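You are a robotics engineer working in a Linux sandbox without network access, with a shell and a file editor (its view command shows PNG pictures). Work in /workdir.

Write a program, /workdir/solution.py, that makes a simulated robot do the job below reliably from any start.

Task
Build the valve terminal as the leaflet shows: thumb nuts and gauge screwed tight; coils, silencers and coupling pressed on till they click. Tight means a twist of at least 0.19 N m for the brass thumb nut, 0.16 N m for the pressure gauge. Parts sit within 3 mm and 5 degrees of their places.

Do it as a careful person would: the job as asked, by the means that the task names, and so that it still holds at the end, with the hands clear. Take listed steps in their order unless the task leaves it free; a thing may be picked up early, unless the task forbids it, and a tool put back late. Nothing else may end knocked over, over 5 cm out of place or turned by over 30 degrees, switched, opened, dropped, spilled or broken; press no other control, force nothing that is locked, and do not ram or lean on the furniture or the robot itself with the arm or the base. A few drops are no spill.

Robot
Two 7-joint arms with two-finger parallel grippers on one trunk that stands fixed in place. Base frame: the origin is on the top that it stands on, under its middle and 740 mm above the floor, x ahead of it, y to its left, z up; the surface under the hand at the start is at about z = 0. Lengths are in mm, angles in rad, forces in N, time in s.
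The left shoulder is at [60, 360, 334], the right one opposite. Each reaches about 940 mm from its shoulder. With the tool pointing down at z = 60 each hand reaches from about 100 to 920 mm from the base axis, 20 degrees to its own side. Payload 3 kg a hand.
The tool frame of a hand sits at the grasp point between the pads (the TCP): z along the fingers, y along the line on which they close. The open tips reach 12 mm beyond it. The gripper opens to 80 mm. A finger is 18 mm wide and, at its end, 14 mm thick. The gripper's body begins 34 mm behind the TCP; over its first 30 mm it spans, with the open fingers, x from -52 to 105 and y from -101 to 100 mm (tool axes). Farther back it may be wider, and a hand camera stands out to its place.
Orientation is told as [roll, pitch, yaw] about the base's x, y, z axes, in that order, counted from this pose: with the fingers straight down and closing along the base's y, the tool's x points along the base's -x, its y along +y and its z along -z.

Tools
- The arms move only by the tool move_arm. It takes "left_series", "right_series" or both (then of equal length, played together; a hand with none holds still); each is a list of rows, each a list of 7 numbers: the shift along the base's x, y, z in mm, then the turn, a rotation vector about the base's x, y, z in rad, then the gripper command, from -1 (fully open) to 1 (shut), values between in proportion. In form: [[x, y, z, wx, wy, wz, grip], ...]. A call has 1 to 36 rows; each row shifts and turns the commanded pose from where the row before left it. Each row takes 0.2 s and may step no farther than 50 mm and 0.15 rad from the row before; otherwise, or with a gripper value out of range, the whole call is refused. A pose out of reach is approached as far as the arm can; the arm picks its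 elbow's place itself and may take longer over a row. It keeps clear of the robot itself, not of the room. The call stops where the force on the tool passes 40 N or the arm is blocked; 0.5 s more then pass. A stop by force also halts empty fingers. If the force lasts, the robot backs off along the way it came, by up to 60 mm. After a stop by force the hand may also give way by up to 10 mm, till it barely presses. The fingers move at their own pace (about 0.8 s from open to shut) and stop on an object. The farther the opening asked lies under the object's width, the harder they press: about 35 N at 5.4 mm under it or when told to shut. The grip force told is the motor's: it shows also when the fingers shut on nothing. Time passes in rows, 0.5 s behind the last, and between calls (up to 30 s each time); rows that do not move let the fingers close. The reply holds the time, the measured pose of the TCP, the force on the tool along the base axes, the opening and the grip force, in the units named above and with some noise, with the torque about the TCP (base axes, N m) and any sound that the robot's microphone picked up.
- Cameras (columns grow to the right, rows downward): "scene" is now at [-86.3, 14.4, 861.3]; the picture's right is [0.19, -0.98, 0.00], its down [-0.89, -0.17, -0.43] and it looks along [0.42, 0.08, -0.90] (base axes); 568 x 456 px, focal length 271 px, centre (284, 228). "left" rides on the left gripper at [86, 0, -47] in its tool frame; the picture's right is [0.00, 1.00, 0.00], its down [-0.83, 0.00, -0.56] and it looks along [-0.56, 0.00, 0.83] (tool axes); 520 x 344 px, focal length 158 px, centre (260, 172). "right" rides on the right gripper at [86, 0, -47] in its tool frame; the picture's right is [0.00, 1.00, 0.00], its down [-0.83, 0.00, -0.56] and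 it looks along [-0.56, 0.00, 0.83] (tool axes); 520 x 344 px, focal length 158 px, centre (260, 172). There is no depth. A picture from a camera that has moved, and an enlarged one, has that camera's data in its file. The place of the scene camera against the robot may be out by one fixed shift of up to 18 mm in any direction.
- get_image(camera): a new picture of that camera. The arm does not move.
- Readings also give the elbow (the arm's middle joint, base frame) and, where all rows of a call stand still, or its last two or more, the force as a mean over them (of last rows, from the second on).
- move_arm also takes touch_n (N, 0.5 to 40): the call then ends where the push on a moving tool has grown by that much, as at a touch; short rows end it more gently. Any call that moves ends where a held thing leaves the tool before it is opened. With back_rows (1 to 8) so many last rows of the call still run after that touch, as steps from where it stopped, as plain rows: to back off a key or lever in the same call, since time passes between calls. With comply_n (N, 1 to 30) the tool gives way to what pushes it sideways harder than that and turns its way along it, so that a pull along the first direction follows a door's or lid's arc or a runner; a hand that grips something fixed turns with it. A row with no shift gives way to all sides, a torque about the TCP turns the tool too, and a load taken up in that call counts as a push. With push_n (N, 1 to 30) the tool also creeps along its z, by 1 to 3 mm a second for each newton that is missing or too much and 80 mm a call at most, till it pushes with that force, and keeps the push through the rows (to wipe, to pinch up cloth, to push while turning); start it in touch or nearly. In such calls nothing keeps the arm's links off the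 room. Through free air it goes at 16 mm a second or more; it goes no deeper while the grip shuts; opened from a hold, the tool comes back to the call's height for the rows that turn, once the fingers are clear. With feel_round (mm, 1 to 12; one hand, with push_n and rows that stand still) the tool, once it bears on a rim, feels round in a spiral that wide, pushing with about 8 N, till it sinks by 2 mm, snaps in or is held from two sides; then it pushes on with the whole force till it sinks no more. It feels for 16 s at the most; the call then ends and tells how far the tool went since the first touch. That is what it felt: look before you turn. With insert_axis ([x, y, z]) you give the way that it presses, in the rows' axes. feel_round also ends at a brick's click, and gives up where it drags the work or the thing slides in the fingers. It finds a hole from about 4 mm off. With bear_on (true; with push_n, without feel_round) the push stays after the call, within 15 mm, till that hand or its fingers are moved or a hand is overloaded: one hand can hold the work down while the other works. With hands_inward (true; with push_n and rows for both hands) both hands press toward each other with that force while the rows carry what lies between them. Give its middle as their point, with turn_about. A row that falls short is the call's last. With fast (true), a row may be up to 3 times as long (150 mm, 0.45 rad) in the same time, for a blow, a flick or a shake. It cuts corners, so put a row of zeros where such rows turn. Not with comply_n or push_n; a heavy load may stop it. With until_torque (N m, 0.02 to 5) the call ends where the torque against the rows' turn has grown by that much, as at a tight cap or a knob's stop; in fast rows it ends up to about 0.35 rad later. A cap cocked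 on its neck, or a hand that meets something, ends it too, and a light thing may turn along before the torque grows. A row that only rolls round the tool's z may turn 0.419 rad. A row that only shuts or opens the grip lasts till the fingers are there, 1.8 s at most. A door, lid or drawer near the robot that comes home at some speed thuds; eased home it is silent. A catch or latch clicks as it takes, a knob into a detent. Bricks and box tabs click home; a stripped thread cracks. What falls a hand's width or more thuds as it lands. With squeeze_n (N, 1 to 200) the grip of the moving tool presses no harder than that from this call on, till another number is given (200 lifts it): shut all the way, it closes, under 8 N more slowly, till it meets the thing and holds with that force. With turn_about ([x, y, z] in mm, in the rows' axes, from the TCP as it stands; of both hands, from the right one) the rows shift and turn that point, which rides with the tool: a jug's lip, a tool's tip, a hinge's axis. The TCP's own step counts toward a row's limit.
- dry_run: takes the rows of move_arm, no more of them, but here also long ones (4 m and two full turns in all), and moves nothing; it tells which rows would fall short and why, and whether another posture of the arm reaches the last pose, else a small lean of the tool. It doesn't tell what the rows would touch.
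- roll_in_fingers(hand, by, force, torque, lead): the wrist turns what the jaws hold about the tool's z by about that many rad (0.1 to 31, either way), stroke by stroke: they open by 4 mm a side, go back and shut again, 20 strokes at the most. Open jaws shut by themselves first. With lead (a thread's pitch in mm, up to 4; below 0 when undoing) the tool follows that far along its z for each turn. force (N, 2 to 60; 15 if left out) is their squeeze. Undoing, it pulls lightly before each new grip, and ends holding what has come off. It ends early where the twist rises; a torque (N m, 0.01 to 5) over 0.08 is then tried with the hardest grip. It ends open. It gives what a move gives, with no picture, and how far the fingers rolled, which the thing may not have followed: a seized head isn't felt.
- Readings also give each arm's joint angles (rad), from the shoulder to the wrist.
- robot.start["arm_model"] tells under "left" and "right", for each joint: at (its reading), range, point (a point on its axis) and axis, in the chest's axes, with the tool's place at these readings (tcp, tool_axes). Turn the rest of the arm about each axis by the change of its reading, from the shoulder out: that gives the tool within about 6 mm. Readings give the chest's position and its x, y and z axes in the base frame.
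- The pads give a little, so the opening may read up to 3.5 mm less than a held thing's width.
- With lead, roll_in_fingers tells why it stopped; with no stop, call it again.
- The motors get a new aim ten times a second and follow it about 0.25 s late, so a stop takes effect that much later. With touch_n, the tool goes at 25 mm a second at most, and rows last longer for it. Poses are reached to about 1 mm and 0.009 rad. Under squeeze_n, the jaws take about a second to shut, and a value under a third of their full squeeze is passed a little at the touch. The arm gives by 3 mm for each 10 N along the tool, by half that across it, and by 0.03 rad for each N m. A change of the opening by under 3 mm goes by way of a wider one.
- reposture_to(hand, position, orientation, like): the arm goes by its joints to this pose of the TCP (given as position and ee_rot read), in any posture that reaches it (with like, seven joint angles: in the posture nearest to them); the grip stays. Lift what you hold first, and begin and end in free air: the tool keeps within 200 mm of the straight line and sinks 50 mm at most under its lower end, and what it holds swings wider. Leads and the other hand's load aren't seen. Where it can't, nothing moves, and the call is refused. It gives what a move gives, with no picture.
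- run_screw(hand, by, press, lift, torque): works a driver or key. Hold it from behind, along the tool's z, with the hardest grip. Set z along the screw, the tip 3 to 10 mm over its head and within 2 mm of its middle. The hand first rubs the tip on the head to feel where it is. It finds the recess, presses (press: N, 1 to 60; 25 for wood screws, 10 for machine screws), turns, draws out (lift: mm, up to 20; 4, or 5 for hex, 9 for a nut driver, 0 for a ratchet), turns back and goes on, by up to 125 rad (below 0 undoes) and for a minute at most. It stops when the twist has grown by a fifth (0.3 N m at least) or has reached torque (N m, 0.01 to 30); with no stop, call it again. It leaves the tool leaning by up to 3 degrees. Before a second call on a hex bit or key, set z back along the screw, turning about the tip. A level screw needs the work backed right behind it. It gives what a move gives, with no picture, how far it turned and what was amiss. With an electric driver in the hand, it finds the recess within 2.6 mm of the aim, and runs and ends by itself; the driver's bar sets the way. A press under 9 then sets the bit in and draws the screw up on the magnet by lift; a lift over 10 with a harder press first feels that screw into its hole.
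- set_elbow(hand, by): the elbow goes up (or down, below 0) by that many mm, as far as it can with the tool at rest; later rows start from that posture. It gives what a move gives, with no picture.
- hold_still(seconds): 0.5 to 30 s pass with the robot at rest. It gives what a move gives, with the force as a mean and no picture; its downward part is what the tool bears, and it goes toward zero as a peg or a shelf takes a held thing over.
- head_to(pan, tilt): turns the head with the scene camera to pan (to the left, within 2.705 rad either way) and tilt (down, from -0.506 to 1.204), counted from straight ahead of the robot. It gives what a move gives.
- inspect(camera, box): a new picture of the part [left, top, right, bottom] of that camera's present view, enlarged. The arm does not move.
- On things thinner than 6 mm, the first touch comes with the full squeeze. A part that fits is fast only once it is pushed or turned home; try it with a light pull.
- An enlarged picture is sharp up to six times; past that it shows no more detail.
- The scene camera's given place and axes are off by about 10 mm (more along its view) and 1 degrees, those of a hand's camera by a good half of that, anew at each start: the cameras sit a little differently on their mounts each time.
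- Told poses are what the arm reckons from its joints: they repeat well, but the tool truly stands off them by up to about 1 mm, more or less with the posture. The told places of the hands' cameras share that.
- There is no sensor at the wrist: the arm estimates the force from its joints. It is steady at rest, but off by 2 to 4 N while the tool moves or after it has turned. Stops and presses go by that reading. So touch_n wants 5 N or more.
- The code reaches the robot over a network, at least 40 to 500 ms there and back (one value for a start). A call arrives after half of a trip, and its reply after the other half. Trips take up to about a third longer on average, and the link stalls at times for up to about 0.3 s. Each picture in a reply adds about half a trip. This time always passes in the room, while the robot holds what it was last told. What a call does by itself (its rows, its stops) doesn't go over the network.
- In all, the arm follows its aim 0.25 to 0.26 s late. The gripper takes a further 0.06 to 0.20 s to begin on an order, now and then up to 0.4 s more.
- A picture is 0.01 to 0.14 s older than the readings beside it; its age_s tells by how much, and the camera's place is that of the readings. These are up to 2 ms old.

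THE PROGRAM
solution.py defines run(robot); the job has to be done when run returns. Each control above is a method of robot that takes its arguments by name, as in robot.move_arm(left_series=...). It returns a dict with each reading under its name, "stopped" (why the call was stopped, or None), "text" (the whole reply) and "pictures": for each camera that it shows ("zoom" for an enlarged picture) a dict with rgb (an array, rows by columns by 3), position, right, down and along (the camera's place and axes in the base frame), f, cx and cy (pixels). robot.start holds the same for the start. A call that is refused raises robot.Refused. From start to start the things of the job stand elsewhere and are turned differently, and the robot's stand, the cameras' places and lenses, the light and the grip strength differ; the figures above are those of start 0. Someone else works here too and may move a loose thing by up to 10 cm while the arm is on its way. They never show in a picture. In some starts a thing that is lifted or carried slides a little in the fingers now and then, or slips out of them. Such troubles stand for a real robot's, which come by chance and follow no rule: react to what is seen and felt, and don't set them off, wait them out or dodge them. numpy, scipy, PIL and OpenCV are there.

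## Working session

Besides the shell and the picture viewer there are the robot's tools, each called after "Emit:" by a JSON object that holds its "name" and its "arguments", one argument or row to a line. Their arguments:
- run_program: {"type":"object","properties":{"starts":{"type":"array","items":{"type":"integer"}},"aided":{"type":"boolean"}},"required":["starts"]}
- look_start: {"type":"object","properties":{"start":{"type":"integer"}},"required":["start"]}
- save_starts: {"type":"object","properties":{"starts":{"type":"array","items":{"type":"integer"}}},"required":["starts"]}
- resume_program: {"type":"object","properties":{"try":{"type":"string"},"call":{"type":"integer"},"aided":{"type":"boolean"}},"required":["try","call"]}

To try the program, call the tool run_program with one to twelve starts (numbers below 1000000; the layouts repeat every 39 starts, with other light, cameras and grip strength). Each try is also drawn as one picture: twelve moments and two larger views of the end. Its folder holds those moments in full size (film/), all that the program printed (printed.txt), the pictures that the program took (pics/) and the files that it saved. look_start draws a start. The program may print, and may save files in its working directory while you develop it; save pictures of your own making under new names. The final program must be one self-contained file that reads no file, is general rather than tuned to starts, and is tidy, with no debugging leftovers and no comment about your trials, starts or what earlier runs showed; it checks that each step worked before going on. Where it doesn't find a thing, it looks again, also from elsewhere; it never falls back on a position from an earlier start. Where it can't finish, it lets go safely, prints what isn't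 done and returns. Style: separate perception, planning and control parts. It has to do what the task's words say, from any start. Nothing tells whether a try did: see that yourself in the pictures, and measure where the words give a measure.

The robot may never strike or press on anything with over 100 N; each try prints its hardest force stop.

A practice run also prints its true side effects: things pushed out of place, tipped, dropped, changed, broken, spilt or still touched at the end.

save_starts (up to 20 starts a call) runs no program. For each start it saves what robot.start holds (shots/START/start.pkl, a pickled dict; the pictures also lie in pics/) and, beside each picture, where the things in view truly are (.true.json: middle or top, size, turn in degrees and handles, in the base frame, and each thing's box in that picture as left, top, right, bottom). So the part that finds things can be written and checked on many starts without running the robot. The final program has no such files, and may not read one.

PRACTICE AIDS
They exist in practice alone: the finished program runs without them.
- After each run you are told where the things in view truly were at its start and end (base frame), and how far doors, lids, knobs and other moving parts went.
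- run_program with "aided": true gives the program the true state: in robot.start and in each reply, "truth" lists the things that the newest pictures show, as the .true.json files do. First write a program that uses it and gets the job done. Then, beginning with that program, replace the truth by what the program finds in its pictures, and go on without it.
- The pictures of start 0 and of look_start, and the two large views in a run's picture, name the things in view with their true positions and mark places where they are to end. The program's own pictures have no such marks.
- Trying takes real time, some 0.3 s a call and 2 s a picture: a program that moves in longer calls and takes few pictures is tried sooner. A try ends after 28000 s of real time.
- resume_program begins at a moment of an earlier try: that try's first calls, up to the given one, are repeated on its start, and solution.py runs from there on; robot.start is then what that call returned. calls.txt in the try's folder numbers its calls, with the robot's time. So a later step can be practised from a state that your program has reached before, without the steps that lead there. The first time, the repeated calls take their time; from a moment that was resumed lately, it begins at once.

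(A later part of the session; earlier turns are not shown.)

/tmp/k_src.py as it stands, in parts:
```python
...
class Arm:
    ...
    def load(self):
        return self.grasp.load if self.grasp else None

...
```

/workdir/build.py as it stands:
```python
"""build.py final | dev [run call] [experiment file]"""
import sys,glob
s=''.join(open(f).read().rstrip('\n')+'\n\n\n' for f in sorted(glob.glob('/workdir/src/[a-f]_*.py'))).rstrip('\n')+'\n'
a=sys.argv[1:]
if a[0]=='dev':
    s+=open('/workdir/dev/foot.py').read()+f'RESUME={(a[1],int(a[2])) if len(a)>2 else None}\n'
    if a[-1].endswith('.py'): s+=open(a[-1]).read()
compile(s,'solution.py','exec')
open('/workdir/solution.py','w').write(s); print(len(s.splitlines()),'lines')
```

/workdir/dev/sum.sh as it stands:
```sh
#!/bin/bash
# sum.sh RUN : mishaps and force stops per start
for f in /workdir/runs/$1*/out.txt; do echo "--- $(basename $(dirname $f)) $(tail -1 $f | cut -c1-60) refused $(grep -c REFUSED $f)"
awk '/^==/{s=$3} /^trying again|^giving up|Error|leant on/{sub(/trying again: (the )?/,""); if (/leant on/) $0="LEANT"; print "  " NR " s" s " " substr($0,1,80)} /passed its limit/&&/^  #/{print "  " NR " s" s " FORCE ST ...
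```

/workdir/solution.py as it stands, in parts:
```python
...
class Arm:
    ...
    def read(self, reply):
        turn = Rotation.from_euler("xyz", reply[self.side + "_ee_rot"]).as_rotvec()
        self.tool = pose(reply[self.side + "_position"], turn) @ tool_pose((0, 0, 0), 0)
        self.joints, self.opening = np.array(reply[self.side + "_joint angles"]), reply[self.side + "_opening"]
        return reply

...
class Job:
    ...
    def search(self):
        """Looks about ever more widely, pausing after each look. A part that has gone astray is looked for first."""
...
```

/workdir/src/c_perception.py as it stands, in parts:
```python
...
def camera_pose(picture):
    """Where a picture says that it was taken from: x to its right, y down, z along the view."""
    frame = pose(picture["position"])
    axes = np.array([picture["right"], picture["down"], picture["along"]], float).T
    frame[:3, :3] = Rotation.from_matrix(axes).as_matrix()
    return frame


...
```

```bash
cd /workdir && dev/sum.sh 046 14 | cut -c1-130; grep -c "not done\|giving up" runs/046*/out.txt; python dev/t70.py 046 | cut -c1-150; cat dev/t70.py | head -30
```

```text
--- 046_start103 END t1412 real 1667 cpu 131 refused 0
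  120 s0 left arm was stopped: stopped in row 3 (left hand): the force on the tool change
  128 s0 left arm was stopped: stopped in row 2 (left hand): the force on the tool change
--- 046_start121 END t1442 real 1878 cpu 205 refused 24
  295 s4 right arm was stopped: stopped in row 2 (right hand): the held thing left the to
  497 s9 right arm was stopped: stopped in row 1 (right hand): the held thing left the to
  592 s10 left arm finds no way to [  42. -236.  120.]
  829 s14 left arm was stopped: stopped in row 1 (left hand): the held thing left the tool
  853 s14 left arm finds no way to [ 236. -132.  129.]
  880 s15 right arm finds no way to [ 238. -131.  114.]
  925 s15 left arm fell short of [ 157. -272.   58.]
  933 s15 right arm finds no way to [ 161. -274.  135.]
  951 s15 right arm was stopped: stopped in row 7 (right hand): the force on the tool chan
  1010 s15 left arm finds no way to [ 161. -272.  135.]
--- 046_start126 END t1334 real 1759 cpu 140 refused 1
  597 s11 twist on the thumb nut does not rise to 0.19 N m
--- 046_start132 END t1826 real 2352 cpu 339 refused 3
  247 s3 FORCE STOP
  343 s6 left arm finds no way to [ 37. 188. 119.]
  476 s8 clamp bar does not lie as it was seen
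  503 s8 right arm finds no way to [ 543. -423.  129.]
  532 s8 FORCE STOP
  986 s16 right arm finds no way to [ 278. -450.  143.]
--- 046_start133 END t1352 real 1787 cpu 173 refused 0
  115 s0 FORCE STOP
  192 s2 FORCE STOP
  638 s11 twist on the thumb nut does not rise to 0.19 N m
--- 046_start27 END t1558 real 2183 cpu 335 refused 0
  201 s2 left arm was stopped: stopped (left hand): the held thing left the tool; the com
  278 s3 FORCE STOP
  311 s4 left arm was stopped: stopped in row 1 (left hand): the held thing left the tool
  430 s6 blanking block does not lie as it was seen
  507 s7 left arm finds no way to [ -27. -122.  126.]
--- 046_start99 END t1931 real 2457 cpu 426 refused 50
  263 s3 FORCE STOP
  564 s10 thumb nut does not lie as it was seen
  644 s10 right arm finds no way to [ 198. -368.  127.]
  907 s11 left arm was stopped: stopped in row 1 (left hand): the held thing left the tool
  1073 s15 right arm finds no way to [ 288. -429.  114.]
  1109 s15 right arm finds no way to [ 140. -548.  130.]
  1232 s17 right arm finds no way to [  70. -556.  143.]
runs/046_start103/out.txt:0
runs/046_start121/out.txt:0
runs/046_start126/out.txt:0
runs/046_start132/out.txt:0
runs/046_start133/out.txt:0
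runs/046_start27/out.txt:0
runs/046_start99/out.txt:0
046_start103  [('nut', 177.0, 73.0, 104.0), ('nut', 1.0, -6.0, 7.0), ('gauge', 130.0, 130.0, 0.0)]
046_start121  [('nut', 98.0, -6.0, 104.0), ('nut', -103.0, -87.0, -16.0), ('gauge', 107.0, 107.0, 0.0)]
046_start126  [('nut', 65.0, -28.0, 93.0), ('nut', 120.0, 131.0, -11.0), ('gauge', 37.0, 37.0, 0.0)]
046_start132  [('nut', 136.0, 33.0, 103.0), ('nut', 158.0, 164.0, -6.0), ('gauge', -135.0, -135.0, 0.0)]
046_start133  [('nut', -20.0, -59.0, 39.0), ('nut', 104.0, 115.0, -11.0), ('gauge', 44.0, 44.0, 0.0)]
046_start27  [('nut', -158.0, -103.0, -55.0), ('nut', -163.0, 161.0, 36.0), ('gauge', -51.0, -51.0, 0.0)]
046_start99  [('nut', 53.0, -49.0, 102.0), ('nut', 172.0, 178.0, -6.0), ('gauge', 77.0, 77.0, 0.0)]
import sys,re,glob,numpy as np
for f in sorted(glob.glob(f'/workdir/runs/{sys.argv[1]}*/out.txt')):
    seq={}; op=[]
    for l in open(f):
        m=re.match(r'fit_seated: (nut|gauge)\(([-\d.]+),([-\d.]+).*TRUE.* y(\S+) t(\d+)',l)
        if m: seq.setdefault((m[1],round(float(m[3])/30)),[]).append(float(m[4]))
        if 'until_torque: 0.24' in l: op.append(float(re.search(r' o (\S+)',l)[1]))
    print(f.split('/')[-2],f'{np.mean(op):.2f}' if op else '',[(k[0],v[0],v[-1],(v[0]-v[-1]+180)%360-180) for k,v in seq.items()])
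```

```bash
cd /workdir && for a in "046_start132 247" "046_start132 532" "046_start133 115" "046_start99 263" "045_start93 367"; do set -- $a; echo "-- $a"; sed -n $(($2-3)),$(($2+2))p runs/$1/out.txt | sed -E 's/ q \[[^]]*\]//' | cut -c1-250; done
```

```text
-- 046_start132 247
  #196 t299  {right: 3, touch_n: 8} [254.2, -217.0, 54.9] [-0.002, -0.003, 1.569] F [0.3, -0.4, -0.2] T 0.21 o 55.4 q 
  #197 t302  {right: 10, touch_n: 6} [254.2, -216.9, 47.5] [-0.002, -0.005, 1.569] F [1.3, -0.2, 0.8] T -0.16 o 55.4 stopped in row 8 (right hand): the force on the tool changed by as much as was asked; the commanded pose now lies on the row's line, 
  #198 t304  {right: 9, push_n: 8, comply_n: 3} [254.4, -217.2, 40.4] [0.0, 0.0, 1.583] F [2.3, -3.7, 16.6] T 0.01 o 55.4
  #199 t305  {right: 6, push_n: 8, comply_n: 3} [254.3, -217.5, 40.4] [0.0, 0.0, 1.583] F [0.0, -0.7, 0.8] T -0.15 o 55.4 q  stopped in row 2 (right hand): the force on the tool passed its limit at 40 N (the readings are from after the stop); the com
  #200 t306  {right: 1} [254.2, -217.5, 40.4] [0.0, 0.0, 1.583] F [0.0, -0.2, -1.0] T -0.12 o 70.4 q 
  #201 t308  {right: 4} [254.4, -217.4, 113.9] [0.0, -0.005, 1.582] F [-0.2, 0.2, 0.0] T -0.08 o 70.4 q 
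-- 046_start132 532
  #422 t706  {right: 1, touch_n: 8} [572.5, -420.9, 18.5] [-0.004, -0.002, -0.002] F [0.3, 0.2, -1.1] T 0.07 o 15.3 q 
  #423 t707  {right: 1, touch_n: 8} [572.8, -419.5, 18.7] [-0.004, -0.002, 0.0] F [0.1, -0.4, -1.1] T 0.02 o 15.3 q 
  #424 t709  {right: 6, push_n: 6} [573.3, -419.5, 13.2] [-0.002, -0.005, -0.002] F [0.0, -0.2, 3.3] T -0.07 o 15.3 q 
  #425 t710  {right: 1} [572.8, -419.0, 12.2] [0.0, -0.002, 0.0] F [0.1, 0.8, 0.2] T -0.14 o 27.2 q  stopped in row 1 (right hand): the force on the tool passed its limit at 40 N (the readings are from after the stop); the commanded pose is now the m
  #426 t712  {right: 1} [572.7, -419.3, 12.2] [0.0, -0.002, -0.002] F [-0.2, 0.1, 0.2] T -0.13 o 32.0 q 
  #427 t713  {right: 5} [572.0, -419.4, 113.9] [0.0, -0.004, -0.002] F [0.1, -0.3, 0.3] T -0.21 o 32.0 q 
-- 046_start133 115
fit_load: plate(0.2,0.0,9.2 y90.0 t179.7 m1.00) -> plate(0.1,0.0,9.2 y90.0 t179.7 m0.64) TRUE-est [-0.6 -0.3  0.8] y90.0 t0 
  #90 t129  {right: 3, touch_n: 8} [305.6, 16.4, 54.2] [0.002, -0.011, -1.567] F [-0.6, 1.0, -1.4] T 0.21 o 55.5 q 
  #91 t131  {right: 9, touch_n: 6} [305.5, 16.1, 46.8] [0.002, -0.011, -1.566] F [-0.1, 0.0, 1.5] T -0.23 o 55.5 stopped in row 7 (right hand): the force on the tool changed by as much as was asked; the commanded pose now lies on the row's line, as f
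  #92 t133  {right: 8, push_n: 8, comply_n: 3} [305.7, 15.8, 40.8] [0.002, -0.011, -1.566] F [1.0, -0.4, 1.7] T -0.25 o 55.5 q  stopped in row 7 (right hand): the force on the tool passed its limit at 40 N (the readings are from after the stop); the 
  #93 t135  {right: 6, push_n: 8, comply_n: 3} [305.6, 16.2, 40.7] [0.002, -0.009, -1.566] F [-0.2, -0.9, 7.3] T -0.22 o 55.5 q 
  #94 t136  {right: 1} [305.6, 16.1, 40.7] [0.0, -0.011, -1.566] F [1.9, -0.9, 1.4] T -0.24 o 69.5 q 
-- 046_start99 263
  #188 t310  {right: 1, touch_n: 8} [355.4, -464.7, 57.8] [0.002, 0.002, 1.569] F [-0.3, -0.3, 0.2] T 0.16 o 55.1 q 
  #189 t312  {right: 12, touch_n: 6} [355.3, -464.9, 51.3] [0.0, 0.002, 1.567] F [0.0, 0.1, 2.2] T 0.02 o 55.1 stopped in row 7 (right hand): the force on the tool changed by as much as was asked; the commanded pose now lies on the row's line, as far
  #190 t315  {right: 9, push_n: 8, comply_n: 3} [355.4, -465.0, 51.2] [-0.002, 0.005, 1.569] F [1.4, -2.1, 6.0] T 0.09 o 55.1
  #191 t318  {right: 6, push_n: 10, feel_round: 3} [355.0, -465.7, 40.3] [0.0, 0.002, 1.559] F [-1.3, 1.5, 2.2] T -0.25 o 55.1 q  the right tool went since the first touch: [-0.6, -0.9, -10.4] stopped in row 6 (right hand): the force on the tool pass
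  #192 t319  {right: 1} [355.0, -465.7, 40.2] [0.0, 0.002, 1.559] F [-1.2, 1.7, 2.7] T -0.18 o 70.0 q 
  #193 t321  {right: 4} [354.5, -465.9, 123.5] [0.171, -0.04, 1.548] F [-0.1, 1.4, 0.4] T -0.04 o 70.0 q 
-- 045_start93 367
  #287 t436  {left: 1, touch_n: 8} [368.4, 298.8, 22.3] [-0.004, 0.009, -1.236] F [0.8, -0.6, -0.7] T -0.06 o 73.6 q 
  #288 t436  {left: 1, touch_n: 8} [368.4, 298.9, 22.2] [-0.004, 0.009, -1.236] F [0.0, 0.0, 0.1] T -0.04 o 73.6 q 
  #289 t437  {left: 1, touch_n: 8} [368.5, 298.8, 21.1] [0.0, 0.003, -1.236] F [-0.7, 0.3, 1.7] T 0.04 o 73.6 q 
  #290 t438  {left: 1} [368.7, 298.9, 22.4] [-0.002, 0.003, -1.236] F [-0.5, -0.1, 0.9] T -0.21 o 55.9 q  stopped in row 1 (left hand): the force on the tool passed its limit at 40 N (the readings are from after the stop); the commanded pose is now t
  #291 t440  {left: 1} [368.5, 298.8, 22.3] [-0.002, 0.003, -1.236] F [-1.2, 0.6, 1.6] T -0.14 o 55.9 q 
  #292 t441  {left: 5} [368.6, 298.9, 128.7] [-0.157, 0.093, -1.244] F [-0.7, -0.4, 1.6] T 0.01 o 55.9 q 
```

```bash
cd /workdir && rm -rf dev/src_046 && cp -r src dev/src_046 && python build.py final && cat > dev/lint.py <<'E'
import ast,re,collections
s=open('/workdir/solution.py').read(); t=ast.parse(s)
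words=collections.Counter(re.findall(r'[A-Za-z_]\w*',re.sub(r'"""(.|\n)*?"""|#.*','',s)))
defs=set()
for n in ast.walk(t):
    if isinstance(n,(ast.FunctionDef,ast.ClassDef)): defs.add(n.name)
    if isinstance(n,ast.Name) and isinstance(n.ctx,ast.Store): defs.add(n.id)
    if isinstance(n,ast.Attribute) and isinstance(n.ctx,ast.Store): defs.add(n.attr)
    if isinstance(n,ast.alias): defs.add(n.asname or n.name)
print('unused:',[d for d in defs if words[d]<2])
for f in ast.walk(t):
    if isinstance(f,ast.FunctionDef):
        loads={n.id for n in ast.walk(f) if isinstance(n,ast.Name) and isinstance(n.ctx,ast.Load)}
        stores={n.id for n in ast.walk(f) if isinstance(n,ast.Name) and isinstance(n.ctx,ast.Store)}|{a.arg for a in f.args.args}
        u=stores-loads-{'_','self'}
        if u: print(f.name,u)
top=[n.name for n in t.body if isinstance(n,(ast.FunctionDef,ast.ClassDef))]
print('dups',[k for k,v in collections.Counter(top).items() if v>1])
print('long',[i+1 for i,l in enumerate(s.splitlines()) if len(l)>120])
print([l for l in s.splitlines() if re.search(r'open\(|pickle|truth|print\(|TODO|debug|\bstart \d|layout|trial',l)])
E
python dev/lint.py; sed -n 1,30p solution.py
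```

```text
2323 lines
unused: []
dups []
long []
['    """A way through postures, changed by trial so that a load is carried low, straight and not for long."""', '        print(f"trying again: {mishap}")', '            print(f"giving up: {trouble}")', '        print(f"not done: {work} the {step.part.name}")']
"""Builds the valve terminal as its leaflet shows.

The file goes from geometry and the models of the things, through perception, planning and control, to the job.
Lengths are in mm and angles in rad. A pose is a 4 x 4 matrix, in the robot's base frame unless told otherwise.
"""
import contextlib
import functools
import itertools
from collections import namedtuple

import cv2
import numpy as np
from numpy.linalg import inv, norm
from scipy.optimize import differential_evolution, least_squares
from scipy.spatial import KDTree
from scipy.spatial.distance import cdist
from scipy.spatial.transform import Rotation

# ======================================================================================================================
# Geometry
# ======================================================================================================================

PI = np.pi
CORNERS = np.array(list(itertools.product((-1.0, 1.0), repeat=3)))
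PALE, DARK, YELLOW, GREEN, RED, BLUE, ANY = range(7)

# A box, or a cylinder along z, given by its middle and half sizes.
Solid = namedtuple("Solid", "round middle half colour")
```

```bash
cd /workdir && sed -i 's/"""A way through postures, changed by trial so that a load is carried low, straight and not for long."""/"""A way through postures, bent at random wherever a load is then carried lower, straighter or less long."""/' src/d_planning.py && python build.py final && python dev/lint.py | head -3 && cp solution.py dev/final_a.py && python -c "import solution; print(solution.run)"; rm -rf __pycache__
```

```text
2323 lines
unused: []
dups []
long []
<function run at 0x7f39a330a7a0>
```

Emit:
{"name": "run_program", "arguments": {
  "starts": [29,30,31,32,33,34,35,36,37,38]
}}

```text
start 29: the program ran to its end; ended at 1343 s after 713 calls; force stops 2, the hardest at 40 N; side effects: none; picture: runs/047_start29/film.png
truly, at the start (base frame, mm): seal plate middle [285.0, 92.0, 12.0], turned -93.0 degrees; solenoid valve middle [561.0, 163.0, 26.0], turned 75.0 degrees; seal plate middle [277.0, 147.0, 12.0], turned -87.0 degrees; solenoid valve middle [396.0, 158.0, 26.0], turned 35.0 degrees; seal plate middle [276.0, 215.0, 12.0], turned -80.0 degrees; blanking block middle [83.0, 141.0, 14.0], turned 164.0 degrees; seal plate middle [280.0, 266.0, 12.0], turned -90.0 degrees; solenoid valve middle [522.0, 278.0, 26.0], turned -26.0 degrees; clamp bar middle [222.0, -522.0, 4.0], turned 141.0 degrees; brass thumb nut middle [449.0, -204.0, 8.0], turned -3.0 degrees; brass thumb nut middle [441.0, -86.0, 8.0], turned -152.0 degrees; valve coil middle [494.0, -184.0, 14.0], turned 76.0 degrees; valve coil middle [482.0, 115.0, 14.0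], turned 171.0 degrees; valve coil middle [445.0, 10.0, 14.0], turned 49.0 degrees; pressure gauge middle [211.0, -68.0, 17.0], turned 168.0 degrees; silencer middle [408.0, -275.0, 23.0], turned -42.0 degrees
truly, at the end (base frame, mm): solenoid valve middle [355.0, -166.0, 57.0], turned -90.0 degrees; solenoid valve middle [355.0, -34.0, 57.0], turned -90.0 degrees; seal plate middle [355.0, -122.0, 30.0], turned 90.0 degrees; blanking block middle [355.0, -122.0, 46.0], turned 90.0 degrees; seal plate middle [355.0, -166.0, 30.0], turned -90.0 degrees; solenoid valve middle [355.0, -78.0, 57.0], turned -90.0 degrees; clamp bar middle [339.0, -100.0, 64.0], turned -90.0 degrees; brass thumb nut middle [339.0, 8.0, 75.0], turned 153.0 degrees; brass thumb nut middle [339.0, -208.0, 75.0], turned -24.0 degrees; valve coil middle [369.0, -166.0, 74.0], turned 106.0 degrees; valve coil middle [369.0, -34.0, 74.0], turned -159.0 degrees; valve coil middle [369.0, -78.0, 74.0], turned 124.0 degrees; pressure gauge middle [287.0, -130.0, 38.0], turned -140.0 degrees; silencer middle [287.0, -190.0, 39.0], turned -72.0 degrees; hose coupling middle [287.0, -70.0, 33.0], turned 56.0 degrees
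trying again: the left arm was stopped: stopped (left hand): the held thing left the tool; the commanded pose is now the measured one

start 30: the program ran to its end; ended at 1720 s after 882 calls; force stops 1, the hardest at 40 N; side effects: none; picture: runs/047_start30/film.png
truly, at the start (base frame, mm): seal plate middle [280.0, 97.0, 12.0], turned -92.0 degrees; solenoid valve middle [439.0, 52.0, 26.0], turned -169.0 degrees; seal plate middle [283.0, 149.0, 12.0], turned -98.0 degrees; solenoid valve middle [102.0, -2.0, 26.0], turned 118.0 degrees; seal plate middle [273.0, 202.0, 12.0], turned -91.0 degrees; blanking block middle [404.0, -33.0, 14.0], turned 0.0 degrees; seal plate middle [274.0, 252.0, 12.0], turned -78.0 degrees; solenoid valve middle [141.0, -99.0, 26.0], turned 146.0 degrees; clamp bar middle [505.0, -451.0, 4.0], turned -22.0 degrees; brass thumb nut middle [219.0, -143.0, 8.0], turned -173.0 degrees; brass thumb nut middle [321.0, -570.0, 8.0], turned -89.0 degrees; valve coil middle [239.0, -47.0, 14.0], turned 10.0 degrees; valve coil middle [169.0, 260.0, 14.0], turned 23.0 degrees; valve coil middle [450.0, 167.0, 14.0], turned -170.0 degrees; pressure gauge middle [460.0, -238.0, 17.0], turned -65.0 degrees; silencer middle [403.0, -327.0, 23.0], turned -124.0 degrees
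truly, at the end (base frame, mm): solenoid valve middle [355.0, -78.0, 57.0], turned -90.0 degrees; seal plate middle [355.0, -166.0, 30.0], turned 90.0 degrees; solenoid valve middle [355.0, -166.0, 57.0], turned -90.0 degrees; seal plate middle [355.0, -78.0, 30.0], turned 90.0 degrees; blanking block middle [355.0, -122.0, 46.0], turned 90.0 degrees; seal plate middle [355.0, -122.0, 30.0], turned 90.0 degrees; solenoid valve middle [355.0, -34.0, 57.0], turned -90.0 degrees; clamp bar middle [339.0, -100.0, 64.0], turned 90.0 degrees; brass thumb nut middle [339.0, -208.0, 75.0], turned 159.0 degrees; brass thumb nut middle [339.0, 8.0, 75.0], turned -95.0 degrees; valve coil middle [369.0, -78.0, 74.0], turned -30.0 degrees; valve coil middle [369.0, -166.0, 74.0], turned 69.0 degrees; valve coil middle [369.0, -34.0, 74.0], turned -140.0 degrees; pressure gauge middle [287.0, -130.0, 38.0], turned -71.0 degrees; silencer middle [287.0, -10.0, 39.0], turned -86.0 degrees; silencer middle [287.0, -190.0, 39.0], turned -103.0 degrees
trying again: the right arm was stopped: stopped in row 6 (right hand): the held thing left the tool; the commanded pose is now the measured one

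start 31: the program ran to its end; ended at 1095 s after 650 calls; force stops 0; side effects: none; picture: runs/047_start31/film.png
truly, at the start (base frame, mm): seal plate middle [278.0, 150.0, 12.0], turned -82.0 degrees; solenoid valve middle [363.0, 227.0, 26.0], turned -25.0 degrees; seal plate middle [274.0, 218.0, 12.0], turned -88.0 degrees; solenoid valve middle [478.0, 259.0, 26.0], turned -9.0 degrees; seal plate middle [278.0, 266.0, 12.0], turned -83.0 degrees; blanking block middle [396.0, 349.0, 14.0], turned 10.0 degrees; seal plate middle [288.0, 310.0, 12.0], turned -88.0 degrees; solenoid valve middle [194.0, 59.0, 26.0], turned -6.0 degrees; clamp bar middle [497.0, -309.0, 4.0], turned 90.0 degrees; brass thumb nut middle [152.0, -278.0, 8.0], turned -23.0 degrees; brass thumb nut middle [420.0, -352.0, 8.0], turned 133.0 degrees; valve coil middle [424.0, -246.0, 14.0], turned -42.0 degrees; valve coil middle [440.0, 21.0, 14.0], turned -2.0 degrees; valve coil middle [485.0, -87.0, 14.0], turned -40.0 degrees; pressure gauge middle [221.0, -422.0, 17.0], turned -81.0 degrees; silencer middle [292.0, -479.0, 23.0], turned 174.0 degrees
truly, at the end (base frame, mm): solenoid valve middle [355.0, 16.0, 57.0], turned -90.0 degrees; solenoid valve middle [355.0, -116.0, 57.0], turned -91.0 degrees; blanking block middle [355.0, -72.0, 46.0], turned -90.0 degrees; solenoid valve middle [355.0, -28.0, 57.0], turned -90.0 degrees; clamp bar middle [339.0, -50.0, 64.0], turned -90.0 degrees; brass thumb nut middle [339.0, -158.0, 75.0], turned -21.0 degrees; brass thumb nut middle [339.0, 58.0, 75.0], turned 107.0 degrees; valve coil middle [369.0, -116.0, 74.0], turned -56.0 degrees; valve coil middle [369.0, -28.0, 74.0], turned 179.0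 degrees; valve coil middle [369.0, 16.0, 74.0], turned -70.0 degrees; pressure gauge middle [287.0, -80.0, 38.0], turned 92.0 degrees; silencer middle [287.0, -140.0, 39.0], turned -64.0 degrees
trying again: the right arm finds no way to [ 222. -420.  130.]
trying again: the right arm finds no way to [ 222. -420.  130.]

start 32: the program ran to its end; ended at 3106 s after 1324 calls; force stops 1, the hardest at 40 N; side effects: none; picture: runs/047_start32/film.png
truly, at the start (base frame, mm): seal plate middle [287.0, 196.0, 12.0], turned -84.0 degrees; solenoid valve middle [336.0, 144.0, 27.0], turned -78.0 degrees; seal plate middle [280.0, 248.0, 12.0], turned -96.0 degrees; solenoid valve middle [471.0, 5.0, 26.0], turned -48.0 degrees; seal plate middle [278.0, 293.0, 12.0], turned -92.0 degrees; blanking block middle [425.0, 458.0, 14.0], turned -110.0 degrees; seal plate middle [277.0, 366.0, 12.0], turned -86.0 degrees; solenoid valve middle [140.0, -46.0, 26.0], turned 81.0 degrees; clamp bar middle [433.0, -271.0, 4.0], turned -93.0 degrees; brass thumb nut middle [124.0, -215.0, 8.0], turned 77.0 degrees; brass thumb nut middle [223.0, -115.0, 8.0], turned -178.0 degrees; valve coil middle [545.0, 330.0, 14.0], turned -141.0 degrees; valve coil middle [461.0, 242.0, 14.0], turned -73.0 degrees; valve coil middle [434.0, 140.0, 14.0], turned 69.0 degrees; pressure gauge middle [440.0, -104.0, 17.0], turned -105.0 degrees; silencer middle [358.0, -284.0, 23.0], turned -23.0 degrees
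truly, at the end (base frame, mm): seal plate middle [355.0, 66.0, 30.0], turned 90.0 degrees; solenoid valve middle [355.0, -66.0, 57.0], turned -90.0 degrees; solenoid valve middle [355.0, 66.0, 57.0], turned -90.0 degrees; blanking block middle [355.0, -22.0, 46.0], turned -90.0 degrees; solenoid valve middle [355.0, 22.0, 57.0], turned -90.0 degrees; clamp bar middle [339.0, 0.0, 64.0], turned -90.0 degrees; brass thumb nut middle [339.0, -108.0, 75.0], turned 3.0 degrees; brass thumb nut middle [339.0, 108.0, 75.0], turned 64.0 degrees; valve coil middle [369.0, 66.0, 74.0], turned -142.0 degrees; valve coil middle [369.0, -66.0, 74.0], turned -58.0 degrees; valve coil middle [369.0, 22.0, 74.0], turned 175.0 degrees; pressure gauge middle [287.0, -30.0, 38.0], turned -68.0 degrees; silencer middle [287.0, 90.0, 39.0], turned 31.0 degrees; silencer middle [287.0, -90.0, 39.0], turned 71.0 degrees
trying again: the left arm was stopped: stopped in row 13 (left hand): the force on the tool changed by as much as was asked; the commanded pose now lies on the row's line, as far along as the tool got
trying again: the left arm was stopped: stopped in row 5 (left hand): the held thing left the tool; the commanded pose is now the measured one
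trying again: the blanking block does not lie as it was seen
trying again: the blanking block does not lie as it was seen
trying again: the right arm was stopped: stopped in row 5 (right hand): the held thing left the tool; the commanded pose is now the measured one
trying again: the blanking block does not lie as it was seen
trying again: the left arm finds no way to [ 125. -216.  118.]
trying again: the left arm was stopped: stopped in row 1 (left hand): the held thing left the tool; the commanded pose is now the measured one
trying again: the right arm finds no way to [ 233. -445.  143.]
trying again: the right arm finds no way to [ 233. -445.  143.]
trying again: the right arm finds no way to [ 233. -445.  143.]

start 33: the program ran to its end; ended at 1268 s after 737 calls; force stops 1, the hardest at 40 N; side effects: none; picture: runs/047_start33/film.png
truly, at the start (base frame, mm): seal plate middle [284.0, 104.0, 12.0], turned -87.0 degrees; solenoid valve middle [395.0, 258.0, 26.0], turned 142.0 degrees; seal plate middle [275.0, 157.0, 12.0], turned -87.0 degrees; solenoid valve middle [453.0, -62.0, 26.0], turned 104.0 degrees; seal plate middle [282.0, 217.0, 12.0], turned -80.0 degrees; blanking block middle [156.0, -61.0, 14.0], turned 159.0 degrees; seal plate middle [287.0, 266.0, 12.0], turned -91.0 degrees; solenoid valve middle [190.0, 152.0, 26.0], turned 59.0 degrees; clamp bar middle [476.0, -411.0, 4.0], turned -136.0 degrees; brass thumb nut middle [171.0, -146.0, 8.0], turned -137.0 degrees; brass thumb nut middle [504.0, -216.0, 8.0], turned -175.0 degrees; valve coil middle [246.0, 345.0, 14.0], turned -28.0 degrees; valve coil middle [465.0, -2.0, 14.0], turned 109.0 degrees; valve coil middle [414.0, 133.0, 14.0], turned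 -83.0 degrees; pressure gauge middle [497.0, -457.0, 17.0], turned -126.0 degrees; silencer middle [453.0, -234.0, 23.0], turned -46.0 degrees
truly, at the end (base frame, mm): solenoid valve middle [355.0, -34.0, 57.0], turned -90.0 degrees; seal plate middle [355.0, -166.0, 30.0], turned -90.0 degrees; solenoid valve middle [355.0, -78.0, 57.0], turned -90.0 degrees; blanking block middle [355.0, -122.0, 46.0], turned -90.0 degrees; seal plate middle [355.0, -122.0, 30.0], turned 91.0 degrees; solenoid valve middle [355.0, -166.0, 57.0], turned -90.0 degrees; clamp bar middle [339.0, -101.0, 64.0], turned 90.0 degrees; brass thumb nut middle [339.0, -208.0, 75.0], turned -110.0 degrees; brass thumb nut middle [339.0, 8.0, 75.0], turned 148.0 degrees; valve coil middle [369.0, -166.0, 74.0], turned -163.0 degrees; valve coil middle [369.0, -34.0, 74.0], turned 139.0 degrees; valve coil middle [369.0, -78.0, 74.0], turned -53.0 degrees; pressure gauge middle [287.0, -130.0, 38.0], turned -91.0 degrees; silencer middle [287.0, -10.0, 39.0], turned -9.0 degrees; silencer middle [287.0, -190.0, 39.0], turned -170.0 degrees
trying again: the right arm was stopped: stopped in row 17 (right hand): the held thing left the tool; the commanded pose is now the measured one
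trying again: the left arm was stopped: stopped (left hand): the held thing left the tool; the commanded pose is now the measured one
trying again: the left arm was stopped: stopped in row 5 (left hand): the held thing left the tool; the commanded pose is now the measured one

start 34: the program ran to its end; ended at 1607 s after 905 calls; force stops 0; side effects: none; picture: runs/047_start34/film.png
truly, at the start (base frame, mm): seal plate middle [282.0, 152.0, 12.0], turned -88.0 degrees; solenoid valve middle [239.0, -80.0, 26.0], turned -157.0 degrees; seal plate middle [280.0, 204.0, 12.0], turned -90.0 degrees; solenoid valve middle [450.0, -67.0, 26.0], turned -6.0 degrees; seal plate middle [277.0, 250.0, 12.0], turned -101.0 degrees; blanking block middle [504.0, 14.0, 14.0], turned 112.0 degrees; seal plate middle [280.0, 316.0, 12.0], turned -90.0 degrees; solenoid valve middle [134.0, 157.0, 26.0], turned 174.0 degrees; clamp bar middle [493.0, -315.0, 4.0], turned -93.0 degrees; brass thumb nut middle [296.0, -507.0, 8.0], turned -119.0 degrees; brass thumb nut middle [154.0, -231.0, 8.0], turned 93.0 degrees; valve coil middle [384.0, 311.0, 14.0], turned -158.0 degrees; valve coil middle [454.0, 258.0, 14.0], turned -132.0 degrees; valve coil middle [346.0, 158.0, 14.0], turned -53.0 degrees; pressure gauge middle [356.0, -262.0, 17.0], turned -129.0 degrees; silencer middle [218.0, -183.0, 23.0], turned -114.0 degrees
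truly, at the end (base frame, mm): seal plate middle [355.0, -116.0, 30.0], turned -90.0 degrees; solenoid valve middle [355.0, -116.0, 57.0], turned -90.0 degrees; solenoid valve middle [355.0, 16.0, 57.0], turned -90.0 degrees; blanking block middle [355.0, -72.0, 46.0], turned 90.0 degrees; seal plate middle [355.0, -72.0, 30.0], turned 90.0 degrees; solenoid valve middle [355.0, -28.0, 57.0], turned -90.0 degrees; clamp bar middle [339.0, -51.0, 64.0], turned 90.0 degrees; brass thumb nut middle [339.0, 58.0, 75.0], turned -53.0 degrees; brass thumb nut middle [339.0, -158.0, 75.0], turned 135.0 degrees; valve coil middle [369.0, -116.0, 74.0], turned -159.0 degrees; valve coil middle [369.0, -28.0, 74.0], turned -162.0 degrees; valve coil middle [369.0, 16.0, 74.0], turned -8.0 degrees; pressure gauge middle [287.0, -80.0, 38.0], turned -92.0 degrees; silencer middle [287.0, -140.0, 39.0], turned -83.0 degrees; silencer middle [287.0, 40.0, 39.0], turned 3.0 degrees; hose coupling middle [287.0, -20.0, 33.0], turned 177.0 degrees
trying again: the hose coupling does not lie as it was seen

start 35: the program ran to its end; ended at 1627 s after 825 calls; force stops 1, the hardest at 40 N; side effects: none; picture: runs/047_start35/film.png
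truly, at the start (base frame, mm): seal plate middle [280.0, -2.0, 12.0], turned -90.0 degrees; solenoid valve middle [214.0, -254.0, 26.0], turned 22.0 degrees; seal plate middle [283.0, 40.0, 12.0], turned -96.0 degrees; solenoid valve middle [474.0, -27.0, 26.0], turned -130.0 degrees; seal plate middle [273.0, 98.0, 12.0], turned -92.0 degrees; blanking block middle [127.0, -69.0, 14.0], turned -7.0 degrees; seal plate middle [281.0, 170.0, 12.0], turned -81.0 degrees; solenoid valve middle [533.0, 163.0, 26.0], turned 177.0 degrees; clamp bar middle [399.0, -481.0, 4.0], turned -81.0 degrees; brass thumb nut middle [447.0, -227.0, 8.0], turned -147.0 degrees; brass thumb nut middle [208.0, -345.0, 8.0], turned 76.0 degrees; valve coil middle [406.0, -40.0, 14.0], turned 2.0 degrees; valve coil middle [422.0, 62.0, 14.0], turned -91.0 degrees; valve coil middle [502.0, -106.0, 14.0], turned -36.0 degrees; pressure gauge middle [395.0, -492.0, 25.0], turned 140.0 degrees; silencer middle [436.0, -326.0, 23.0], turned -116.0 degrees
truly, at the end (base frame, mm): solenoid valve middle [355.0, -266.0, 57.0], turned -91.0 degrees; solenoid valve middle [355.0, -134.0, 57.0], turned -90.0 degrees; blanking block middle [355.0, -222.0, 46.0], turned 90.0 degrees; solenoid valve middle [355.0, -178.0, 57.0], turned -90.0 degrees; clamp bar middle [339.0, -201.0, 64.0], turned 90.0 degrees; brass thumb nut middle [339.0, -92.0, 75.0], turned -38.0 degrees; brass thumb nut middle [339.0, -308.0, 75.0], turned -165.0 degrees; valve coil middle [369.0, -178.0, 74.0], turned -42.0 degrees; valve coil middle [369.0, -266.0, 74.0], turned -67.0 degrees; valve coil middle [369.0, -134.0, 74.0], turned -5.0 degrees; pressure gauge middle [356.0, -209.0, 78.0], turned 109.0 degrees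; silencer middle [436.0, -326.0, 23.0], turned -116.0 degrees
trying again: the left arm was stopped: stopped in row 1 (left hand): the held thing left the tool; the commanded pose is now the measured one
trying again: the left arm was stopped: stopped in row 3 (left hand): the force on the tool changed by as much as was asked; the commanded pose now lies on the row's line, as far along as the tool got
giving up: no pressure gauge was found that the hands can take
not done: put on the pressure gauge
not done: tighten the pressure gauge
not done: put on the hose coupling
not done: put on the silencer
not done: put on the silencer

start 36: the program ran to its end; ended at 1214 s after 731 calls; force stops 0; side effects: none; picture: runs/047_start36/film.png
truly, at the start (base frame, mm): seal plate middle [276.0, 203.0, 12.0], turned -83.0 degrees; solenoid valve middle [374.0, 439.0, 26.0], turned 136.0 degrees; seal plate middle [280.0, 258.0, 12.0], turned -86.0 degrees; seal plate middle [285.0, 309.0, 12.0], turned -90.0 degrees; blanking block middle [470.0, 230.0, 14.0], turned 28.0 degrees; seal plate middle [280.0, 366.0, 12.0], turned -90.0 degrees; solenoid valve middle [442.0, 35.0, 26.0], turned 20.0 degrees; clamp bar middle [512.0, -241.0, 4.0], turned 28.0 degrees; brass thumb nut middle [473.0, 111.0, 8.0], turned -126.0 degrees; brass thumb nut middle [525.0, -49.0, 8.0], turned -177.0 degrees; valve coil middle [161.0, 51.0, 14.0], turned 41.0 degrees; valve coil middle [133.0, 244.0, 14.0], turned -5.0 degrees; valve coil middle [403.0, 302.0, 14.0], turned 3.0 degrees; pressure gauge middle [398.0, -384.0, 17.0], turned -93.0 degrees; silencer middle [186.0, -403.0, 23.0], turned 134.0 degrees; silencer middle [337.0, -206.0, 23.0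], turned 75.0 degrees
truly, at the end (base frame, mm): solenoid valve middle [355.0, 22.0, 57.0], turned -90.0 degrees; solenoid valve middle [355.0, -66.0, 57.0], turned -90.0 degrees; blanking block middle [355.0, -22.0, 46.0], turned -90.0 degrees; solenoid valve middle [355.0, 66.0, 57.0], turned -90.0 degrees; clamp bar middle [339.0, 1.0, 64.0], turned -90.0 degrees; brass thumb nut middle [339.0, 108.0, 75.0], turned 124.0 degrees; brass thumb nut middle [339.0, -108.0, 75.0], turned 148.0 degrees; valve coil middle [369.0, 22.0, 74.0], turned 10.0 degrees; valve coil middle [369.0, -66.0, 74.0], turned 52.0 degrees; valve coil middle [369.0, 66.0, 74.0], turned 17.0 degrees; pressure gauge middle [287.0, -30.0, 38.0], turned -55.0 degrees; silencer middle [287.0, -90.0, 39.0], turned -32.0 degrees; silencer middle [287.0, 90.0, 39.0], turned 113.0 degrees; hose coupling middle [287.0, 30.0, 33.0], turned -87.0 degrees

start 37: the program ran to its end; ended at 999 s after 648 calls; force stops 0; side effects: none; picture: runs/047_start37/film.png
truly, at the start (base frame, mm): seal plate middle [277.0, 205.0, 12.0], turned -103.0 degrees; solenoid valve middle [238.0, -87.0, 26.0], turned 179.0 degrees; seal plate middle [276.0, 260.0, 12.0], turned -95.0 degrees; solenoid valve middle [423.0, 207.0, 26.0], turned 29.0 degrees; seal plate middle [280.0, 310.0, 12.0], turned -90.0 degrees; blanking block middle [516.0, 334.0, 14.0], turned 36.0 degrees; seal plate middle [280.0, 366.0, 12.0], turned -90.0 degrees; solenoid valve middle [464.0, 64.0, 26.0], turned -79.0 degrees; clamp bar middle [433.0, -263.0, 4.0], turned 177.0 degrees; brass thumb nut middle [397.0, -209.0, 8.0], turned -2.0 degrees; brass thumb nut middle [455.0, -23.0, 8.0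], turned 138.0 degrees; valve coil middle [503.0, 149.0, 14.0], turned 96.0 degrees; valve coil middle [413.0, 418.0, 14.0], turned -31.0 degrees; valve coil middle [414.0, 317.0, 14.0], turned -64.0 degrees; pressure gauge middle [112.0, -86.0, 17.0], turned 115.0 degrees; silencer middle [462.0, -162.0, 23.0], turned 169.0 degrees
truly, at the end (base frame, mm): solenoid valve middle [355.0, -66.0, 57.0], turned -90.0 degrees; solenoid valve middle [355.0, 22.0, 57.0], turned -90.0 degrees; seal plate middle [355.0, -22.0, 30.0], turned 90.0 degrees; blanking block middle [355.0, -22.0, 46.0], turned -90.0 degrees; seal plate middle [355.0, -66.0, 30.0], turned -90.0 degrees; solenoid valve middle [355.0, 66.0, 57.0], turned -90.0 degrees; clamp bar middle [339.0, 0.0, 64.0], turned -90.0 degrees; brass thumb nut middle [339.0, 108.0, 75.0], turned -76.0 degrees; brass thumb nut middle [339.0, -108.0, 75.0], turned -120.0 degrees; valve coil middle [369.0, 66.0, 74.0], turned 111.0 degrees; valve coil middle [369.0, -66.0, 74.0], turned -31.0 degrees; valve coil middle [369.0, 22.0, 74.0], turned -108.0 degrees; pressure gauge middle [287.0, -30.0, 38.0], turned -178.0 degrees; silencer middle [287.0, -90.0, 39.0], turned 127.0 degrees

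start 38: the program ran to its end; ended at 1664 s after 868 calls; force stops 0; side effects: none; picture: runs/047_start38/film.png
truly, at the start (base frame, mm): seal plate middle [280.0, 292.0, 12.0], turned -87.0 degrees; solenoid valve middle [219.0, 72.0, 26.0], turned 157.0 degrees; seal plate middle [283.0, 365.0, 12.0], turned -84.0 degrees; solenoid valve middle [206.0, 213.0, 26.0], turned 79.0 degrees; seal plate middle [280.0, 410.0, 12.0], turned -90.0 degrees; blanking block middle [369.0, 292.0, 14.0], turned 65.0 degrees; seal plate middle [280.0, 466.0, 12.0], turned -90.0 degrees; solenoid valve middle [452.0, 325.0, 26.0], turned -66.0 degrees; clamp bar middle [163.0, -204.0, 4.0], turned -76.0 degrees; brass thumb nut middle [457.0, -207.0, 8.0], turned -157.0 degrees; brass thumb nut middle [460.0, -2.0, 8.0], turned 42.0 degrees; valve coil middle [412.0, 423.0, 14.0], turned 104.0 degrees; valve coil middle [345.0, 441.0, 14.0], turned -34.0 degrees; valve coil middle [404.0, 191.0, 14.0], turned -126.0 degrees; pressure gauge middle [425.0, -62.0, 17.0], turned -80.0 degrees; silencer middle [334.0, -227.0, 23.0], turned 163.0 degrees
truly, at the end (base frame, mm): seal plate middle [355.0, 34.0, 30.0], turned -90.0 degrees; solenoid valve middle [355.0, 166.0, 57.0], turned -90.0 degrees; seal plate middle [355.0, 166.0, 30.0], turned -90.0 degrees; solenoid valve middle [355.0, 34.0, 57.0], turned -90.0 degrees; seal plate middle [355.0, 122.0, 30.0], turned 90.0 degrees; blanking block middle [355.0, 78.0, 46.0], turned -90.0 degrees; seal plate middle [355.0, 78.0, 30.0], turned -90.0 degrees; solenoid valve middle [355.0, 122.0, 57.0], turned -90.0 degrees; clamp bar middle [339.0, 100.0, 64.0], turned 90.0 degrees; brass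 thumb nut middle [339.0, 208.0, 75.0], turned 140.0 degrees; brass thumb nut middle [339.0, -8.0, 75.0], turned 112.0 degrees; valve coil middle [369.0, 166.0, 74.0], turned -90.0 degrees; valve coil middle [369.0, 122.0, 74.0], turned -145.0 degrees; valve coil middle [369.0, 34.0, 74.0], turned -168.0 degrees; pressure gauge middle [287.0, 70.0, 38.0], turned -13.0 degrees; silencer middle [287.0, 10.0, 39.0], turned 146.0 degrees
trying again: the left arm was stopped: stopped in row 5 (left hand): the held thing left the tool; the commanded pose is now the measured one
trying again: the twist on the thumb nut does not rise to 0.19 N m
trying again: the left arm was stopped: stopped in row 7 (left hand): the held thing left the tool; the commanded pose is now the measured one
trying again: the left arm was stopped: stopped in row 17 (left hand): the held thing left the tool; the commanded pose is now the measured one
trying again: the left arm was stopped: stopped in row 7 (left hand): the held thing left the tool; the commanded pose is now the measured one
```

```bash
cd /workdir && ls runs/047_start29 runs/047_start29/film && ls runs/047_start29/pics | tail -4 && cat > dev/t93.py <<'E'
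import glob,cv2,numpy as np,sys
ims=[]
for d in sorted(glob.glob(f'/workdir/runs/{sys.argv[1]}_*')):
    f=sorted(glob.glob(d+'/pics/*.png'),key=lambda p:int(p.split('/')[-1].split('_')[0]))[-1]
    im=cv2.resize(cv2.imread(f),(520,344)); cv2.putText(im,d.split('start')[-1]+' '+f.split('/')[-1],(3,18),0,.6,(0,0,255),2); ims.append(im)
while len(ims)%3: ims.append(ims[0]*0)
cv2.imwrite('/workdir/dev/last.png',np.vstack([np.hstack(ims[i:i+3]) for i in range(0,len(ims),3)]))
E
python dev/t93.py
```

```text
runs/047_start29:
calls.txt
film
film.png
pics
printed.txt
solution.py

runs/047_start29/film:
00_0s.png
01_45s.png
02_83s.png
03_149s.png
04_212s.png
05_330s.png
06_462s.png
07_666s.png
08_782s.png
09_964s.png
10_1124s.png
11_1343s.png
762_zoom.json
762_zoom.png
767_zoom.json
767_zoom.pngTraceback (most recent call last):
  File "/workdir/dev/t93.py", line 3, in <module>
    for d in sorted(glob.glob(f'/workdir/runs/{sys.argv[1]}_*')):
                                               ~~~~~~~~^^^
IndexError: list index out of range
```

View /workdir/dev/last.png

```text
The path /workdir/dev/last.png does not exist. Please provide a valid path.
```

```bash
cd /workdir && python dev/t93.py 047 && ls -la dev/last.png
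```

```text
-rw-r--r-- 1 agent agent 2317158 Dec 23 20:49 dev/last.png
```

View /workdir/dev/last.png

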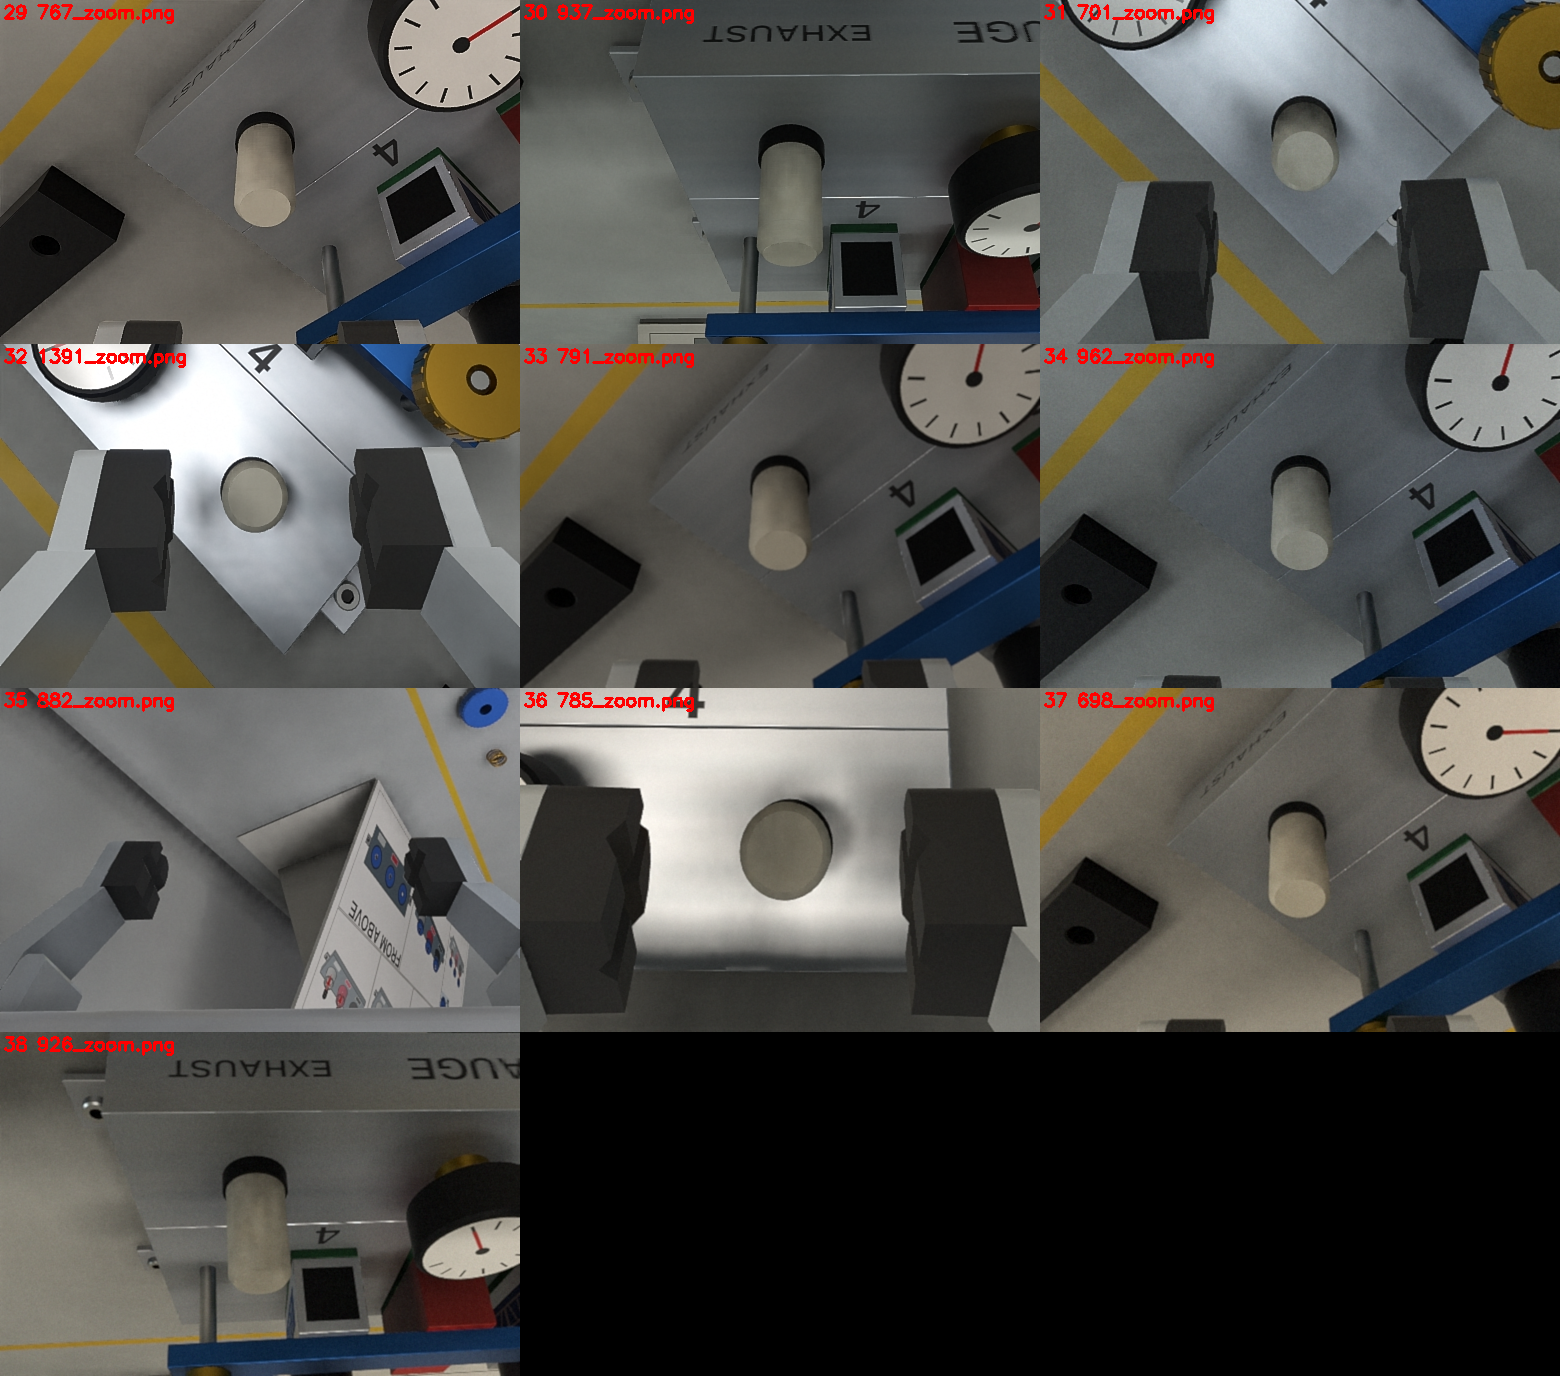

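```bash
cd /workdir && tail -42 runs/047_start29/calls.txt | cut -c1-150 | head -14; cat runs/047_start29/pics/767_zoom.json | tr -d ' \n' | cut -c1-400; echo; cat > dev/t94.py <<'E'
import glob,cv2,json,numpy as np
Y={29:-100,30:-100,31:-50,32:0,33:-100,34:-50,36:0,37:0,38:100}
rows=[]
for s,y in Y.items():
    d=f'/workdir/runs/047_start{s}'; fs=sorted(glob.glob(d+'/pics/*.png'),key=lambda p:-int(p.split('/')[-1].split('_')[0])); row=[]
    for P in ((287,y+90,40),(287,y+30,36)):
        for f in fs:
            j=json.load(open(f[:-3]+'json')); j=j.get('camera',j) if isinstance(j.get('camera'),dict) else j
            v=np.array(P)-j['position']; z=v@j['along']; u=j['cx']+j['f']*(v@j['right'])/z; w=j['cy']+j['f']*(v@j['down'])/z
            if z>0 and 130<u<390 and 70<w<280 and np.linalg.norm(v)<220: break
        im=cv2.resize(cv2.imread(f),(390,258)); cv2.putText(im,f'{s} {f.split("/")[-1]}',(3,16),0,.55,(0,0,255),2); row.append(im)
    rows.append(np.hstack(row))
im=cv2.imread(sorted(glob.glob('/workdir/runs/047_start35/film/*'))[-1]); print(im.shape)
h,w=im.shape[:2]; rows.append(cv2.resize(im[int(h*.40):int(h*.53),int(w*.45):int(w*.76)],(780,258),interpolation=cv2.INTER_CUBIC))
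cv2.imwrite('/workdir/dev/last2.png',np.vstack([np.hstack(rows[i:i+2]) for i in range(0,10,2)]))
E
python dev/t94.py
```

```text
672 1265.5 s move_arm
673 1267.3 s move_arm
674 1269.0 s move_arm
675 1269.4 s inspect
676 1273.3 s reposture_to
677 1276.1 s reposture_to
678 1279.2 s reposture_to
679 1281.6 s reposture_to
680 1284.7 s reposture_to
681 1288.0 s reposture_to
682 1290.7 s reposture_to
683 1293.6 s reposture_to
684 1293.9 s dry_run
685 1295.6 s move_arm
{"position":[225.0,-131.5,161.4],"right":[0.6976,0.7164,-0.0123],"down":[0.6022,-0.5768,0.552],"along":[0.3884,-0.3925,-0.8338],"f":512.8,"cx":256.8,"cy":139.5,"age_s":0.098}

(400, 640, 3)
```

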